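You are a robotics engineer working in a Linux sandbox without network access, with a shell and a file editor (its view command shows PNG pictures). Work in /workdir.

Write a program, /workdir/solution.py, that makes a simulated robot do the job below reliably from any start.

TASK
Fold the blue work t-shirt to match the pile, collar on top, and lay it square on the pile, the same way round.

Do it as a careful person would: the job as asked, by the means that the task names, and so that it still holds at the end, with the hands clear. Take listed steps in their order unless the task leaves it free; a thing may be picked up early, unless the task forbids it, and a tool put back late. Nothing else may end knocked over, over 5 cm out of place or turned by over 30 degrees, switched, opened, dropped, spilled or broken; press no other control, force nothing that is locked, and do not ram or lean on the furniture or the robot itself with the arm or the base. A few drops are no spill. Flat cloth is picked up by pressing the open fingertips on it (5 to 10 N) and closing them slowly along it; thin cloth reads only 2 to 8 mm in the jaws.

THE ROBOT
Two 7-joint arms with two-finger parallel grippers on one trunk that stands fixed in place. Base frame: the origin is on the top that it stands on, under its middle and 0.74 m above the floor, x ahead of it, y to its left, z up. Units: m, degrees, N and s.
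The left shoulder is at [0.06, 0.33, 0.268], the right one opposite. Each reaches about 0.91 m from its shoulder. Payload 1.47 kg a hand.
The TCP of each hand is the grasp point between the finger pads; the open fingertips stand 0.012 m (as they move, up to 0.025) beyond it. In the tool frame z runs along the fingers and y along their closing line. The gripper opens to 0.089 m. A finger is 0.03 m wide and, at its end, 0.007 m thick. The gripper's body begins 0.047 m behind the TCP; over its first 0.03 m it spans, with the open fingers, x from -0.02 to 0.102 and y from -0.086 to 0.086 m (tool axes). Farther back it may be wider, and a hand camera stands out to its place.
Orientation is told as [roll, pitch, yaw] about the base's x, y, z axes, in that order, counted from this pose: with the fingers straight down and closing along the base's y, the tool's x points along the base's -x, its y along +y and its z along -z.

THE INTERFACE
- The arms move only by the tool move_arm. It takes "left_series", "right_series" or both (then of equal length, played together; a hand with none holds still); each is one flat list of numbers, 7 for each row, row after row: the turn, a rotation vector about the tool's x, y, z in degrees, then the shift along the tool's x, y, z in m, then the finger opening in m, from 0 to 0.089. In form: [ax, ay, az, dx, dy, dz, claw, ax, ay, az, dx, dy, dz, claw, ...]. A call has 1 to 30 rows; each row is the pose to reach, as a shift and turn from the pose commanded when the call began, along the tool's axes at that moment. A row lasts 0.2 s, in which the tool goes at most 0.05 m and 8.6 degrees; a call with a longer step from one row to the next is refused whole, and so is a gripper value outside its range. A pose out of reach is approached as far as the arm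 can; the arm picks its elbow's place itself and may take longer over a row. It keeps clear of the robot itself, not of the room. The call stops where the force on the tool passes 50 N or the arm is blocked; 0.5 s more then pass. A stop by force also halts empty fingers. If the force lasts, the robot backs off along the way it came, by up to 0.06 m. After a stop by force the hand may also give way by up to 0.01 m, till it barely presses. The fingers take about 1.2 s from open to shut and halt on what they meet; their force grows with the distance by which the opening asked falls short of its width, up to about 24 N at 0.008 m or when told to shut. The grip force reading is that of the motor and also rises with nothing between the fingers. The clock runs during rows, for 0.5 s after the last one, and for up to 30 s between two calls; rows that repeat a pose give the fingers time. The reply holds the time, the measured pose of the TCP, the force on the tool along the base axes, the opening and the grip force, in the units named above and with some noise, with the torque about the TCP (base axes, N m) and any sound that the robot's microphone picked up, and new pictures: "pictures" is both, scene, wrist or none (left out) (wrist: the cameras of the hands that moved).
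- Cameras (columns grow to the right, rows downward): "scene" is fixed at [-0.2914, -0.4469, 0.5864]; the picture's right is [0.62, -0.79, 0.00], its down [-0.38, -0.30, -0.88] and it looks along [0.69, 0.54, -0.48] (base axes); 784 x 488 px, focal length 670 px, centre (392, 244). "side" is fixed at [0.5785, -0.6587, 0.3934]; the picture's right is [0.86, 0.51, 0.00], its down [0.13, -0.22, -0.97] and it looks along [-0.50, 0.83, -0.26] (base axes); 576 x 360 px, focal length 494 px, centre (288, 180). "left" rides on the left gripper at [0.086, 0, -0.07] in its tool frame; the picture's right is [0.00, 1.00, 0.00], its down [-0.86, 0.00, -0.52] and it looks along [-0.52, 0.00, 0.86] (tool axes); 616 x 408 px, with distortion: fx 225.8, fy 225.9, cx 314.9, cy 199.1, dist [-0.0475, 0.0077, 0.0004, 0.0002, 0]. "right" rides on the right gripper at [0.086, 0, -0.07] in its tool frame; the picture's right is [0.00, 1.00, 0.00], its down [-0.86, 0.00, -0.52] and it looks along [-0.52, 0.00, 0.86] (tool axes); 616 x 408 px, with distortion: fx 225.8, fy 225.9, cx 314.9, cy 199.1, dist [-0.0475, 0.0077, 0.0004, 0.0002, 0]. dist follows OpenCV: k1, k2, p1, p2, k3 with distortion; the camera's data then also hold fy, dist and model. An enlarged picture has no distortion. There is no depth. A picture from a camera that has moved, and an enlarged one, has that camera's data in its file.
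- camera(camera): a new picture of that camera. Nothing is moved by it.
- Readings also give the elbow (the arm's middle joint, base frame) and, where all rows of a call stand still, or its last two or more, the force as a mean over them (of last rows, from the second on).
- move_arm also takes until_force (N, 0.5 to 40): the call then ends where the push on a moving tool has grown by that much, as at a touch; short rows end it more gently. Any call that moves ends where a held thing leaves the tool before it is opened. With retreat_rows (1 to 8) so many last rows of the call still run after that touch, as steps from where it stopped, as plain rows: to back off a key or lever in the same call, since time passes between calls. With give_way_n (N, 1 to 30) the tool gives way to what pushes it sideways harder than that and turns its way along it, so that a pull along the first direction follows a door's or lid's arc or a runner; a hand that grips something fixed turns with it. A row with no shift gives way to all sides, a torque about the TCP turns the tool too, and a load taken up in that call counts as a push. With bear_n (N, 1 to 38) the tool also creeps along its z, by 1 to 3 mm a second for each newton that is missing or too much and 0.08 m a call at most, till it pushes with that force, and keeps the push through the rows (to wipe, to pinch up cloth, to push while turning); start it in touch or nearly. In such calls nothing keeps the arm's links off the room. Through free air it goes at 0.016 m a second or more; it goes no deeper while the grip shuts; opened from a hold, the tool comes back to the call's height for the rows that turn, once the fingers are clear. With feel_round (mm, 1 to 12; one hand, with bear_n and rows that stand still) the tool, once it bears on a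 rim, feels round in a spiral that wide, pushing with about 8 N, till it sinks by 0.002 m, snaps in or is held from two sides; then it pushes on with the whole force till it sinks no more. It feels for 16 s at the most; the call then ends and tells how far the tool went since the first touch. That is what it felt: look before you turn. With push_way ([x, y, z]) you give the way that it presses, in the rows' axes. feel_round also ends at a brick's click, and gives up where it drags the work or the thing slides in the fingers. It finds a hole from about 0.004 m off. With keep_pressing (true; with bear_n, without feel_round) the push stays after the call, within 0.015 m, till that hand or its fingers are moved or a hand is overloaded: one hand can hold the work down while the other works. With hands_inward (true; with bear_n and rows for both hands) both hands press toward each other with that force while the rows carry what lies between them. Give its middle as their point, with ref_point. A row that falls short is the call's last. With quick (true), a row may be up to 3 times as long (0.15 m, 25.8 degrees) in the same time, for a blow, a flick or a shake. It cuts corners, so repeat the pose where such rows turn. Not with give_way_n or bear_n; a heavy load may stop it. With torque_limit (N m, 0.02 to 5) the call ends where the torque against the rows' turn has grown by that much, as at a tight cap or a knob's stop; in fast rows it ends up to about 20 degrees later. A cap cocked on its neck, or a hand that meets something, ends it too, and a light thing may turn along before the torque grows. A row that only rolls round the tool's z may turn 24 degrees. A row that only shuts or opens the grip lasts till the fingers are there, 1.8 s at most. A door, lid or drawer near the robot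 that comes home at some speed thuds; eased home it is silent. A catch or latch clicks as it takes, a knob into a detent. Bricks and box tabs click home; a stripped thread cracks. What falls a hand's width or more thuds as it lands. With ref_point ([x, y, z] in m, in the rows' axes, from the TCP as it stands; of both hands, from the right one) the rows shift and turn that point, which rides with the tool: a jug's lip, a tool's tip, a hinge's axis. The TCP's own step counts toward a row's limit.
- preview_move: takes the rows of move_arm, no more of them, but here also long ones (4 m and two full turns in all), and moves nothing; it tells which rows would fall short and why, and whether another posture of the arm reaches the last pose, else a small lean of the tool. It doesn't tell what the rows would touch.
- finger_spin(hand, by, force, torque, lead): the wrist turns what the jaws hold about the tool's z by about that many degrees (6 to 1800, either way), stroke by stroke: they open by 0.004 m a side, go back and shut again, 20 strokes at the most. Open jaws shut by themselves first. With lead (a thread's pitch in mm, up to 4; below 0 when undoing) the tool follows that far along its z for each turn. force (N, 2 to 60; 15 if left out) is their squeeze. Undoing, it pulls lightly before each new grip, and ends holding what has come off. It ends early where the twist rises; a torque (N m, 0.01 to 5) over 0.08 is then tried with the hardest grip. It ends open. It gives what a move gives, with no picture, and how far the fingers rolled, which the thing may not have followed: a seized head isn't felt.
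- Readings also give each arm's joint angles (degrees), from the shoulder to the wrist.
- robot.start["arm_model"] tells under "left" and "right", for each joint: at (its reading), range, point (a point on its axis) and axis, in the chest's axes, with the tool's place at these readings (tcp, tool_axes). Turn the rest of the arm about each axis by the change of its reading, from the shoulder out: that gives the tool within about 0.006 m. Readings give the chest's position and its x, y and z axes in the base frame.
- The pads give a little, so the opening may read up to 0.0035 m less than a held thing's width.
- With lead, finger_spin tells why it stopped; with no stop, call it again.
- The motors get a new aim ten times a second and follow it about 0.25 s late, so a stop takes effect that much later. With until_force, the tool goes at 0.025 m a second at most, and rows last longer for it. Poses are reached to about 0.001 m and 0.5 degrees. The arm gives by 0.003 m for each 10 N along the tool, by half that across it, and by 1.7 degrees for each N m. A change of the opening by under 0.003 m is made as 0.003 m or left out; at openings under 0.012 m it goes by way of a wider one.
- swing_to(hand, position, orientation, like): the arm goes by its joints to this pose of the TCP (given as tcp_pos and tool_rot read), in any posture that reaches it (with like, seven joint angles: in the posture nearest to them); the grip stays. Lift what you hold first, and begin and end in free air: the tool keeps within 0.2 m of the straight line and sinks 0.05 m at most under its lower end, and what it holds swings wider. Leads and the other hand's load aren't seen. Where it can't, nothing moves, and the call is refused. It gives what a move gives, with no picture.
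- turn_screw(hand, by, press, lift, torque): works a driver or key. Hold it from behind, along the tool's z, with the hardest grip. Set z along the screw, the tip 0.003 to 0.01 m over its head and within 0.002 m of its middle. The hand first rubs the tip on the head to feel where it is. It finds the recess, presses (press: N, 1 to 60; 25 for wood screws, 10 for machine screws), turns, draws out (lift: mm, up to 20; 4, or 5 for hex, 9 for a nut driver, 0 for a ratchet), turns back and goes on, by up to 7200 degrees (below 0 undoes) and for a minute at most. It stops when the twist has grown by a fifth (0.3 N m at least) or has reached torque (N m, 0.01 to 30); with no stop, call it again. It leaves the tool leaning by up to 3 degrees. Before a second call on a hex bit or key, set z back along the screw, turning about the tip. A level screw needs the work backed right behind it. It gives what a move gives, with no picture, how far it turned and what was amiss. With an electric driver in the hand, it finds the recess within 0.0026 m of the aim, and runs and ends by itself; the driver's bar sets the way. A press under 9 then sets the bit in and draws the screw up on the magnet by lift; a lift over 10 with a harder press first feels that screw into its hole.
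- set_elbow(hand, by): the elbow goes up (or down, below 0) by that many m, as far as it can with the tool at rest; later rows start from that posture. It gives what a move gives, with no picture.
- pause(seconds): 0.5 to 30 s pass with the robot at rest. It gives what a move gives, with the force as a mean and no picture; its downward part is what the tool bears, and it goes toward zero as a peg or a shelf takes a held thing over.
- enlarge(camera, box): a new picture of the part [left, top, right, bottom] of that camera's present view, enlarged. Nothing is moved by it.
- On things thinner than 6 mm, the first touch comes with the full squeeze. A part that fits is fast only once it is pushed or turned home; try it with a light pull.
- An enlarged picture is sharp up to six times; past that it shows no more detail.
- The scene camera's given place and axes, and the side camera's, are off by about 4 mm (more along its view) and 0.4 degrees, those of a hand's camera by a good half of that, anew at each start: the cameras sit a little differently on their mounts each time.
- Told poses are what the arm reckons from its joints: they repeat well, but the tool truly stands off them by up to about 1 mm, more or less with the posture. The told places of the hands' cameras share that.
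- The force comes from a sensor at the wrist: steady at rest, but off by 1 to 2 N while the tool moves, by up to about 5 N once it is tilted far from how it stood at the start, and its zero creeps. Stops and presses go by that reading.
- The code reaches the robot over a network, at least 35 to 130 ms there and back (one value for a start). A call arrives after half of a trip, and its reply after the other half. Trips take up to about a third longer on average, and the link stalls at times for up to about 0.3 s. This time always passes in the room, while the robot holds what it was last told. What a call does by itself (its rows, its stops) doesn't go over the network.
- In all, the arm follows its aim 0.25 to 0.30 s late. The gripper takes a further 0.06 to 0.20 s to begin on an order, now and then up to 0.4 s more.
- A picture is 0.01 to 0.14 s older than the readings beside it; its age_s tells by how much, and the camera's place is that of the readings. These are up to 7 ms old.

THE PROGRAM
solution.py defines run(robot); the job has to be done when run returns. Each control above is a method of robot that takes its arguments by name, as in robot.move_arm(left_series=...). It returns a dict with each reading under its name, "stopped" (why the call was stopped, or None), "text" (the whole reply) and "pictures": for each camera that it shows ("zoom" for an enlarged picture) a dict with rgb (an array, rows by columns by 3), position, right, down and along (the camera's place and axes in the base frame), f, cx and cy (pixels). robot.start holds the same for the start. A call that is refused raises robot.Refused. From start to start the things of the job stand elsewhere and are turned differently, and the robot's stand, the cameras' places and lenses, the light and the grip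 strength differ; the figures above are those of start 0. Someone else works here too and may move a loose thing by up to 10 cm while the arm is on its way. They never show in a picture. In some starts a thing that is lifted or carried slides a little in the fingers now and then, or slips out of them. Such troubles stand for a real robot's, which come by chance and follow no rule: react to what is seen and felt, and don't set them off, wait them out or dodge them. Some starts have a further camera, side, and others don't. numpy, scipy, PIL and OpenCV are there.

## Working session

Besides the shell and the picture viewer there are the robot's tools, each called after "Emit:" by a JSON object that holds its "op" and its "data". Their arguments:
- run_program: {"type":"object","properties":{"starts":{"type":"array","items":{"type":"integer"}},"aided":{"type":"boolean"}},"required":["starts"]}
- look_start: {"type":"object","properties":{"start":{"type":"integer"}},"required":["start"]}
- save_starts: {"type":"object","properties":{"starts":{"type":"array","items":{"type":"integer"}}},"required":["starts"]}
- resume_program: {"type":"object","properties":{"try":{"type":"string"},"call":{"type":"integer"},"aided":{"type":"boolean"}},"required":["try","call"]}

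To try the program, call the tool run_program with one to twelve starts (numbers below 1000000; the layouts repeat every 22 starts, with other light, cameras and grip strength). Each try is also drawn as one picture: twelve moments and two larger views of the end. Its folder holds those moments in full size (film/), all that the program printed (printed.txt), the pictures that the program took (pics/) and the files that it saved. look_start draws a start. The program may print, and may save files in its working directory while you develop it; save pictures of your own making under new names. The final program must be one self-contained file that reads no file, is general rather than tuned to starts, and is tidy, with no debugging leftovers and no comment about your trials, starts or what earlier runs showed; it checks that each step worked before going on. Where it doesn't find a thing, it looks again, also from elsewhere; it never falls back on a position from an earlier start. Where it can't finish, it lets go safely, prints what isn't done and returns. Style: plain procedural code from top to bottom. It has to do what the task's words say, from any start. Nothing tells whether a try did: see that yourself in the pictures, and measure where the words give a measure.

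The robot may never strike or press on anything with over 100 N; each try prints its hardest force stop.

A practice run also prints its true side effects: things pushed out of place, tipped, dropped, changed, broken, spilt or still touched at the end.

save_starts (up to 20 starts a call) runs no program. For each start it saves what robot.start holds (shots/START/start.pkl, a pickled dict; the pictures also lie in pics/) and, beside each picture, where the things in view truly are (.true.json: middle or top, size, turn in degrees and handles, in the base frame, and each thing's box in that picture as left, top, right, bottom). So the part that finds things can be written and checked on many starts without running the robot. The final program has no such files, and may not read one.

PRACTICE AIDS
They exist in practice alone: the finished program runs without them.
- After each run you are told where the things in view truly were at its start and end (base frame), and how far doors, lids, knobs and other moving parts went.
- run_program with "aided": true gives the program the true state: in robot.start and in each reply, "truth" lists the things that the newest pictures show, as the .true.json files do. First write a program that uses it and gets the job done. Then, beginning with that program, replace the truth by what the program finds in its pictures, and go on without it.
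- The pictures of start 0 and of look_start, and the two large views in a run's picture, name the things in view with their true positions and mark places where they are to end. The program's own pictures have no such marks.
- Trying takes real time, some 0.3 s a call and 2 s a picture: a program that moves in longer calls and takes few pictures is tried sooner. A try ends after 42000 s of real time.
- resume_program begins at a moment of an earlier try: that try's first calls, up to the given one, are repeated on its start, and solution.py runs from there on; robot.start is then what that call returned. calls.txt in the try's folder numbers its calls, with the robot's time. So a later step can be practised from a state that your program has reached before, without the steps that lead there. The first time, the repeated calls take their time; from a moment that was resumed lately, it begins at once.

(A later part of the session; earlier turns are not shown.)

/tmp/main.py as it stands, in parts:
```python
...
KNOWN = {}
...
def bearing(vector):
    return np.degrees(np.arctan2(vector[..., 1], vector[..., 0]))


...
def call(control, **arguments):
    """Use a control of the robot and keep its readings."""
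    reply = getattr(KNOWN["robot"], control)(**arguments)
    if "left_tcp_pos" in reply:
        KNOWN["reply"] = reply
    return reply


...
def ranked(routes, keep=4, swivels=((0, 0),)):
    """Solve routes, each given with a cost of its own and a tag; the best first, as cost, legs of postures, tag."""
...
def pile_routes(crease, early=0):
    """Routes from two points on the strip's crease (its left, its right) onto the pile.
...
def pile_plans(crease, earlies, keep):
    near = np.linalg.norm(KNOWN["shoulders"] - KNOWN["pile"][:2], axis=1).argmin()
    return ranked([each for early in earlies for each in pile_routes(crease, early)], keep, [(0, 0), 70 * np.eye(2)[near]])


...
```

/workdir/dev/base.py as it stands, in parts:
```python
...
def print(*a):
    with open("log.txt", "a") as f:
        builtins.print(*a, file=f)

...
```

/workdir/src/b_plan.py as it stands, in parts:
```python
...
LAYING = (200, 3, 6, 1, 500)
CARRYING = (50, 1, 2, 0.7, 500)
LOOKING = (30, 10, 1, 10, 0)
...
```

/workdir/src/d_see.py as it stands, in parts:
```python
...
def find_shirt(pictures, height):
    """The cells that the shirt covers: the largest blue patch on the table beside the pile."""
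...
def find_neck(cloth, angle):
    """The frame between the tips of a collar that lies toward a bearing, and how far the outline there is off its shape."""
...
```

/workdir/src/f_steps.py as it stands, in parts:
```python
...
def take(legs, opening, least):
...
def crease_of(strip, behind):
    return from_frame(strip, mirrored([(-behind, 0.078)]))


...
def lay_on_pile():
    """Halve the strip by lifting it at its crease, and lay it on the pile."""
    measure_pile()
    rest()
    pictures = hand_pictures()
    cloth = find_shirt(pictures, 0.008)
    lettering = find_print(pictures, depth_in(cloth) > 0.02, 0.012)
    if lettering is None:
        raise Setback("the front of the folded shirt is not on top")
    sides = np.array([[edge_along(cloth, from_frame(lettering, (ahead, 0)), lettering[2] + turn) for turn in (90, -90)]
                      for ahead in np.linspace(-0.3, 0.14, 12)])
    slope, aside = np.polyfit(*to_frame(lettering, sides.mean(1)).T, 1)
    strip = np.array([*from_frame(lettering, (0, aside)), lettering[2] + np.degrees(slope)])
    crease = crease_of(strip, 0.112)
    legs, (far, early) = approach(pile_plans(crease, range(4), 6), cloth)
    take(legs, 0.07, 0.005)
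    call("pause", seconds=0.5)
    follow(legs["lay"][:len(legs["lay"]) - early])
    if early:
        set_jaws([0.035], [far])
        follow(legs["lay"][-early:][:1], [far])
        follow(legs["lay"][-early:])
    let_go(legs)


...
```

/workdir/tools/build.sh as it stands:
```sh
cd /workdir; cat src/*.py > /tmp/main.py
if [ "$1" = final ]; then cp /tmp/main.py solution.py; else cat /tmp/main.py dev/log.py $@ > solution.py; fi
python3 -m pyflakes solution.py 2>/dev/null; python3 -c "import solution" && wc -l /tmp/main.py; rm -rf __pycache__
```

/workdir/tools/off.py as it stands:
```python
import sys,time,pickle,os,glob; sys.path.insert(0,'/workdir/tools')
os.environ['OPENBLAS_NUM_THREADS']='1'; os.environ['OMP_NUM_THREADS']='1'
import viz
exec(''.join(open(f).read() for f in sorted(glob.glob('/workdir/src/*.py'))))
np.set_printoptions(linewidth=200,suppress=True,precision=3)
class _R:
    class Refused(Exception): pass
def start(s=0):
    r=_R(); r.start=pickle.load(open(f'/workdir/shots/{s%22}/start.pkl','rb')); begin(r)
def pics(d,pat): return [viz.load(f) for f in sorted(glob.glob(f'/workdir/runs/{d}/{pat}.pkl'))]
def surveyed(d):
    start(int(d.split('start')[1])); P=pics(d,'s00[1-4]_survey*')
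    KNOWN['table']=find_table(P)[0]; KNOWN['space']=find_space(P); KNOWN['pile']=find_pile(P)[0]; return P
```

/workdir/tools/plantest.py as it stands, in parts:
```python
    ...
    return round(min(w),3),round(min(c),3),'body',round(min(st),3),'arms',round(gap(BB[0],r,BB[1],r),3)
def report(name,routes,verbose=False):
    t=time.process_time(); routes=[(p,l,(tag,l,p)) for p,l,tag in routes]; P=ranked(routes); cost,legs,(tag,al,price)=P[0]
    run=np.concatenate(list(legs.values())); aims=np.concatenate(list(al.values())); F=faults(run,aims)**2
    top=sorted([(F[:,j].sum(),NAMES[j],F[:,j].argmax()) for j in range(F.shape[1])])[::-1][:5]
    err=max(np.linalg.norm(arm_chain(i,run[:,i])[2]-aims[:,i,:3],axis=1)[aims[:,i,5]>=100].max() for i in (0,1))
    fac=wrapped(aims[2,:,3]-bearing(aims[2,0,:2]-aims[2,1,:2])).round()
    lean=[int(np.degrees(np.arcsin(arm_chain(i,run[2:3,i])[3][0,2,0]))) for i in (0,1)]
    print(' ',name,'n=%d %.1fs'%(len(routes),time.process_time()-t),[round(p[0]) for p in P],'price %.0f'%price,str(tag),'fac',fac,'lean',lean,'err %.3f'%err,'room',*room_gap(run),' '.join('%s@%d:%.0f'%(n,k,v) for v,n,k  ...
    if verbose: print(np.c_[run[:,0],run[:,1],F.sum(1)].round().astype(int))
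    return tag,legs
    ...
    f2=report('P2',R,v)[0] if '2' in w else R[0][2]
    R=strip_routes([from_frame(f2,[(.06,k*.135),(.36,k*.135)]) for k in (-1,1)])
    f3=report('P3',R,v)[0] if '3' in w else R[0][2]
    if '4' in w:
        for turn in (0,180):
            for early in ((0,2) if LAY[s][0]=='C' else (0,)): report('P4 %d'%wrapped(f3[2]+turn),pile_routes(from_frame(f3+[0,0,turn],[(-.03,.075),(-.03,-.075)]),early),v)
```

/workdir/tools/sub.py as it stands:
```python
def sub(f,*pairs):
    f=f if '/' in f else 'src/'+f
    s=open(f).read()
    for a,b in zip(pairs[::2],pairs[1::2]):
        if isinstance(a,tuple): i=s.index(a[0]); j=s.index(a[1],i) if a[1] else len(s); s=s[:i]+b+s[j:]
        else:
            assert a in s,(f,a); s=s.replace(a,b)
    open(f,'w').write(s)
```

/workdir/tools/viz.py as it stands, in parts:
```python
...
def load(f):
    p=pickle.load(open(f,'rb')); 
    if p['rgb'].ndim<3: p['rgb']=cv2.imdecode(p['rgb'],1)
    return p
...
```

```bash
cd /workdir && cat > /tmp/t.py <<'E'
exec(open('/workdir/tools/off.py').read())
for d in sorted(glob.glob('runs/017*')):
    d=os.path.basename(d)
    fs=sorted(glob.glob(f'runs/{d}/s*fold_sides*T.pkl'))
    if len(fs)<2: continue
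    P=[viz.load(f) for f in fs[:2]]; KNOWN.update(P[0]['known'])
    cloth=find_shirt(P,.004)
    t=[t for t in P[0]['truth'] or P[1]['truth'] if t['name'].startswith('blue')][0]
    oc=np.array(t['own_corners']); ang=bearing(np.array(t['neck'][:2])-oc[:2,:2].mean(0))
    print(d,find_neck(cloth,ang),t['neck'],ang)
E
python3 /tmp/t.py
```

```text
017_start0 (array([   0.158,    0.005, -173.104]), np.float64(0.0033376539168594906)) [0.172, 0.012, 0.002] -173.10421648693907
017_start1 (array([   0.186,   -0.146, -159.902]), np.float64(0.0066244220520904505)) [0.216, -0.123, 0.002] -159.9019677433449
017_start11 (array([   0.231,   -0.129, -140.744]), np.float64(0.0019011250722150493)) [0.24, -0.121, 0.003] -138.74438408558464
017_start15 (array([ 0.476, -0.018,  5.92 ]), np.float64(0.0052578102767053955)) [0.47, -0.005, 0.002] 13.919630780545031
017_start3 (array([   0.207,    0.238, -171.422]), np.float64(0.0029490196696250934)) [0.218, 0.236, 0.002] -173.42216640024387
```

```bash
cd /workdir && python3 - <<'E'
exec(open('tools/sub.py').read())
sub('tools/plantest.py',("    if '4' in w:",None),'''    if '4' in w:
        near = np.linalg.norm(KNOWN["shoulders"] - KNOWN["pile"][:2], axis=1).argmin()
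        report('P4',[e for early in range(4) for e in pile_routes(crease_of(f3,.03),early)],v,[(0,0),70*np.eye(2)[near]])
''','def report(name,routes,verbose=False):','def report(name,routes,verbose=False,sw=((0,0),)):','P=ranked(routes)','P=ranked(routes,4,sw)',
"    f3=report('P3',R,v)[0] if '3' in w else R[0][2]","""    onward = {strip: pile_plans(crease_of(strip, 0.03), [2], 1)[0][0] for strip in {tuple(tag) for _, _, tag in R}}
    print('   strips',*[(np.round(k,3).tolist(),round([p for p,_,t in R if tuple(t)==k][0]),round(c)) for k,c in onward.items()])
    f3=report('P3',[(p+onward[tuple(t)],l,t) for p,l,t in R],v)[0] if '3' in w else R[0][2]""","[(.06,k*.135),(.36,k*.135)]","[(.05,k*.135),(.345,k*.135)]")
E
(timeout 550 python3 tools/plantest.py 234 15,11,0,7 > /tmp/a.txt 2>&1 &  timeout 550 python3 tools/plantest.py 234 16,1,9,3 > /tmp/b.txt 2>&1; wait); cut -c1-330 /tmp/a.txt /tmp/b.txt
```

```text
15 ('b', 0.558, -0.352, 140)
  P2 n=4 5.1s [56, 63, 89, 93] price 15 [ 0.154 -0.142 45.   ] fac [ 45. 135.] lean [16, 2] err 0.001 room 0.388 0.203 body 0.023 arms 0.168 Llean@10:5 Rlevel@7:2 Ltwist@3:2 Llevel@7:2
   strips ([0.274, -0.22, 75.0], 34, 56) ([0.274, -0.22, -105.0], 34, 23) ([0.232, -0.316, -85.0], 27, 31) ([0.226, -0.256, 95.0], 29, 85)
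  P3 n=32 13.5s [66, 66, 68, 69] price 57 [   0.274   -0.22  -105.   ] fac [0. 0.] lean [0, -6] err 0.001 room 0.247 0.077 body 0.016 arms 0.127 
  P4 n=16 12.0s [7, 7, 7, 15] price 0 (np.int64(0), 0) fac [-180. -180.] lean [-1, -6] err 0.000 room 0.071 0.242 body 0.09 arms 0.017 
11 ('B', 0.582, -0.392, 129)
  P2 n=4 4.9s [23, 23, 26, 27] price 5 [ 0.172 -0.154 40.   ] fac [135.  45.] lean [-10, 5] err 0.000 room 0.387 0.159 body -0.002 arms 0.157 Llean@1:3
   strips ([0.358, 0.056, 130.0], 21, 33) ([0.25, -0.208, 90.0], 25, 43) ([0.298, -0.016, -55.0], 15, 26) ([0.352, 0.032, -35.0], 21, 28)
  P3 n=32 12.2s [58, 62, 62, 126] price 41 [  0.298  -0.016 -55.   ] fac [-180.    0.] lean [0, -23] err 0.000 room 0.381 0.174 body 0.008 arms 0.047 Rlean@2:2 Rlean@2:1
  P4 n=16 10.1s [10, 11, 12, 12] price 0 (np.int64(0), 0) fac [-180. -180.] lean [2, -9] err 0.000 room 0.072 0.237 body 0.074 arms 0.016 Llean@9:1
0 ('A', 0.188, -0.59, 87)
  P2 n=12 6.0s [43, 45, 46, 46] price 23 [0.088 0.002 0.   ] fac [45. 45.] lean [21, 0] err 0.000 room 0.179 0.02 body 0.014 arms 0.156 Llean@2:2 Llean@2:1
   strips ([0.28, 0.104, 70.0], 9, 50) ([0.346, 0.092, 90.0], 5, 41) ([0.328, -0.1, -85.0], 5, 30) ([0.286, 0.056, -105.0], 10, 35)
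  P3 n=32 10.8s [46, 46, 48, 48] price 35 [  0.328  -0.1   -85.   ] fac [0. 0.] lean [-3, -5] err 0.000 room 0.114 0.067 body 0.038 arms 0.048 
  P4 n=16 12.1s [15, 22, 22, 22] price 0 (np.int64(0), 0) fac [-180. -180.] lean [0, -5] err 0.000 room 0.017 0.167 body 0.053 arms 0.018 Llean@15:4 Rreg@15:1
7 ('C', 0.22, 0.58, -90)
  P2 n=12 7.0s [15, 17, 19, 19] price 2 [  0.562   0.05  160.   ] fac [-45. -45.] lean [-3, -6] err 0.000 room 0.322 0.142 body 0.026 arms 0.17 Llean@7:1
   strips ([0.418, 0.08, 85.0], 2, 42) ([0.418, 0.056, -95.0], 2, 34) ([0.352, 0.08, 65.0], 3, 36) ([0.334, -0.082, -75.0], 4, 36)
  P3 n=32 9.7s [45, 45, 46, 46] price 36 [  0.418   0.056 -95.   ] fac [-180.    0.] lean [-4, -2] err 0.000 room 0.342 0.063 body 0.051 arms 0.06 
  P4 n=16 12.6s [34, 36, 36, 43] price 16 (np.int64(1), 2) fac [0. 0.] lean [-6, 0] err 0.002 room 0.038 0.255 body 0.064 arms 0.011 Rlean@9:3 Rlevel@13:2
16 ('b', 0.528, -0.394, 124)
  P2 n=4 5.1s [31, 34, 74, 76] price 11 [ 0.172 -0.172 45.   ] fac [45. 45.] lean [13, 5] err 0.001 room 0.344 0.194 body 0.014 arms 0.19 Llean@1:4 Llevel@7:1 Rlean@7:1
   strips ([0.22, -0.298, 95.0], 41, 84) ([0.316, 0.02, -55.0], 25, 23) ([0.316, 0.032, 125.0], 35, 32)
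  P3 n=24 11.3s [93, 93, 98, 109] price 68 [  0.316   0.032 125.   ] fac [-180. -180.] lean [-36, -6] err 0.001 room 0.295 0.25 body 0.004 arms 0.014 Llean@2:4 Llean@2:4 Lstand17@2:2
  P4 n=16 13.4s [18, 24, 25, 32] price 0 (np.int64(0), 0) fac [0. 0.] lean [-4, 0] err 0.000 room 0.046 0.286 body 0.087 arms 0.003 Llean@9:2
1 ('B', 0.596, -0.427, 127)
  P2 n=8 6.3s [17, 20, 22, 22] price 3 [ 0.184 -0.184 40.   ] fac [135.  45.] lean [-9, 5] err 0.000 room 0.364 0.152 body 0.013 arms 0.141 Llean@7:2 Rlean@7:1
   strips ([0.274, -0.058, -75.0], 12, 28) ([0.322, -0.028, -55.0], 8, 28) ([0.346, 0.014, 125.0], 12, 36) ([0.352, 0.032, 145.0], 19, 33)
  P3 n=32 13.1s [46, 46, 47, 47] price 36 [  0.322  -0.028 -55.   ] fac [-180. -180.] lean [0, 3] err 0.000 room 0.292 0.146 body 0.029 arms 0.124 
  P4 n=16 13.2s [12, 14, 14, 14] price 0 (np.int64(0), 0) fac [-180. -180.] lean [2, -8] err 0.000 room 0.036 0.239 body 0.099 arms 0.015 Llean@9:2 Llean@9:1
9 ('B', 0.641, -0.33, 134)
  P2 n=4 5.1s [23, 24, 27, 28] price 5 [ 0.166 -0.148 40.   ] fac [135.  45.] lean [-10, 5] err 0.000 room 0.393 0.159 body -0.003 arms 0.158 Llean@1:3
   strips ([0.262, -0.232, -85.0], 6, 26) ([0.262, -0.202, 95.0], 7, 43)
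  P3 n=16 8.1s [49, 49, 49, 49] price 32 [  0.262  -0.232 -85.   ] fac [-180.    0.] lean [0, -7] err 0.006 room 0.278 0.037 body 0.018 arms 0.056 Redge6@15:4 Rlevel@11:1
  P4 n=16 12.0s [9, 11, 13, 18] price 0 (np.int64(0), 0) fac [-180. -180.] lean [0, -8] err 0.000 room 0.088 0.2 body 0.056 arms 0.004 Llean@9:1 Llean@9:1
3 ('D', 0.36, -0.25, 96)
  P2 n=12 6.4s [13, 17, 18, 21] price 2 [ 0.142  0.326 -5.   ] fac [ 45. 135.] lean [-1, 4] err 0.000 room 0.093 0.146 body 0.028 arms 0.017 
   strips ([0.298, 0.332, 100.0], 2, 41) ([0.298, 0.314, -100.0], 1, 52) ([0.298, 0.314, 80.0], 1, 96) ([0.298, 0.332, -80.0], 2, 223)
  P3 n=32 10.6s [59, 59, 59, 59] price 53 [   0.298    0.314 -100.   ] fac [0. 0.] lean [-4, -2] err 0.000 room 0.048 0.09 body 0.073 arms 0.02 
  P4 n=16 10.8s [36, 44, 47, 55] price 0 (np.int64(0), 0) fac [   0. -180.] lean [13, -1] err 0.002 room 0.04 0.052 body 0.022 arms 0.008 Rlevel@2:13 Llim4@2:6 Rtip@2:2 cross14@2:2
```

```bash
cd /workdir && python3 - <<'E'
exec(open('tools/sub.py').read())
sub('b_plan.py','CARRYING = (50, 1, 2, 0.7, 500)','CARRYING = (50, 1, 3.5, 0.7, 500)')
sub('f_steps.py','''    take(legs, 0.07, 0.005)
    call("pause", seconds=0.5)''','''    take(legs, 0.07, 0.005)
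    call("pause", seconds=1.5)''')
E
bash tools/build.sh
```

```text
896 /tmp/main.py
```

Emit:
{"op": "run_program", "data": {"starts": [28,24,38,31,30,23], "aided": true}}

```text
start 28: the program ran to its end; ended at 75 s after 32 calls; force stops 0; side effects: work tee on the floor; picture: runs/018_start28/film.png
truly, at the start (base frame, m): blue work t-shirt middle [0.207, -0.007, 0.019], its own corners (two of the hem, then the upper outer ends) [[0.198, -0.244, 0.002], [0.221, 0.219, 0.001], [0.162, 0.295, 0.017], [0.202, -0.311, 0.015]], the middle of its top edge [0.122, 0.013, 0.03], 30% lying open
truly, at the end (base frame, m): blue work t-shirt middle [0.487, 0.126, -0.72], its own corners (two of the hem, then the upper outer ends) [[0.577, -0.096, -0.727], [0.625, 0.306, -0.736], [0.458, 0.446, -0.732], [0.359, -0.126, -0.739]], the middle of its top edge [0.505, 0.127, -0.738], 29% lying open

start 24: the program ran to its end; ended at 239 s after 110 calls; force stops 0; side effects: none; picture: runs/018_start24/film.png
truly, at the start (base frame, m): blue work t-shirt middle [0.234, -0.008, 0.019], its own corners (two of the hem, then the upper outer ends) [[0.213, 0.228, 0.002], [0.253, -0.237, 0.002], [0.309, -0.301, 0.017], [0.197, 0.288, 0.016]], the middle of its top edge [0.345, -0.014, 0.011], 30% lying open
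truly, at the end (base frame, m): blue work t-shirt middle [0.199, 0.588, 0.077], its own corners (two of the hem, then the upper outer ends) [[0.314, 0.721, 0.024], [0.307, 0.494, 0.06], [0.274, 0.578, 0.082], [0.306, 0.582, 0.063]], the middle of its top edge [0.348, 0.543, 0.061], 25% lying open

start 38: the program ran to its end; ended at 248 s after 114 calls; force stops 0; side effects: none; picture: runs/018_start38/film.png
truly, at the start (base frame, m): blue work t-shirt middle [0.152, -0.049, 0.02], its own corners (two of the hem, then the upper outer ends) [[0.238, -0.27, 0.002], [0.073, 0.162, 0.002], [-0.023, 0.212, 0.017], [0.254, -0.346, 0.016]], the middle of its top edge [0.134, -0.036, 0.041], 28% lying open; folded work t-shirt middle [0.528, -0.394, 0.049], turned 124.0 degrees; folded work t-shirt middle [0.514, -0.39, 0.029], turned 125.0 degrees; folded work t-shirt middle [0.516, -0.4, 0.009], turned 123.0 degrees
truly, at the end (base frame, m): blue work t-shirt middle [0.367, -0.031, 0.013], its own corners (two of the hem, then the upper outer ends) [[0.13, 0.127, 0.004], [0.304, 0.265, -0.018], [0.371, -0.111, 0.001], [0.414, -0.276, 0.016]], the middle of its top edge [0.567, -0.185, 0.02], 45% lying open

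start 31: the program ran to its end; ended at 241 s after 114 calls; force stops 0; side effects: none; picture: runs/018_start31/film.png
truly, at the start (base frame, m): blue work t-shirt middle [0.245, -0.028, 0.02], its own corners (two of the hem, then the upper outer ends) [[0.379, -0.221, 0.002], [0.113, 0.156, 0.002], [0.023, 0.175, 0.022], [0.424, -0.281, 0.011]], the middle of its top edge [0.22, -0.032, 0.048], 29% lying open; folded work t-shirt middle [0.641, -0.33, 0.049], turned 134.0 degrees; folded work t-shirt middle [0.631, -0.333, 0.029], turned 135.0 degrees
truly, at the end (base frame, m): blue work t-shirt middle [0.28, -0.266, 0.01], its own corners (two of the hem, then the upper outer ends) [[0.192, 0.066, 0.002], [0.261, 0.031, 0.002], [0.268, -0.42, 0.001], [0.344, -0.41, 0.013]], the middle of its top edge [0.272, -0.544, 0.002], 51% lying open

start 30: the program ran to its end; ended at 253 s after 104 calls; force stops 0; side effects: none; picture: runs/018_start30/film.png
truly, at the start (base frame, m): blue work t-shirt middle [0.283, 0.324, 0.018], its own corners (two of the hem, then the upper outer ends) [[0.195, 0.105, 0.002], [0.36, 0.537, 0.002], [0.333, 0.622, 0.02], [0.182, 0.035, 0.015]], the middle of its top edge [0.196, 0.368, 0.018], 31% lying open; folded work t-shirt middle [0.351, -0.26, 0.049], turned 98.0 degrees; folded work t-shirt middle [0.342, -0.261, 0.029], turned 99.0 degrees; folded work t-shirt middle [0.337, -0.27, 0.009], turned 96.0 degrees
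truly, at the end (base frame, m): blue work t-shirt middle [0.299, 0.29, 0.009], its own corners (two of the hem, then the upper outer ends) [[0.456, 0.523, 0.011], [0.264, 0.641, 0.002], [0.326, 0.126, 0.001], [0.216, 0.119, 0.012]], the middle of its top edge [0.231, 0.009, 0.002], 50% lying open; folded work t-shirt middle [0.351, -0.26, 0.049], turned 98.0 degrees; folded work t-shirt middle [0.342, -0.261, 0.029], turned 99.0 degrees; folded work t-shirt middle [0.337, -0.27, 0.009], turned 96.0 degrees

start 23: the program ran to its end; ended at 245 s after 113 calls; force stops 0; side effects: none; picture: runs/018_start23/film.png
truly, at the start (base frame, m): blue work t-shirt middle [0.218, 0.029, 0.022], its own corners (two of the hem, then the upper outer ends) [[0.403, -0.119, 0.002], [0.044, 0.171, 0.002], [-0.056, 0.157, 0.02], [0.461, -0.167, 0.009]], the middle of its top edge [0.208, 0.021, 0.047], 28% lying open
truly, at the end (base frame, m): blue work t-shirt middle [0.308, -0.024, 0.012], its own corners (two of the hem, then the upper outer ends) [[0.061, 0.038, 0.021], [0.268, 0.293, 0.016], [0.314, -0.162, 0.011], [0.402, -0.219, 0.002]], the middle of its top edge [0.559, -0.224, 0.002], 45% lying open
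```

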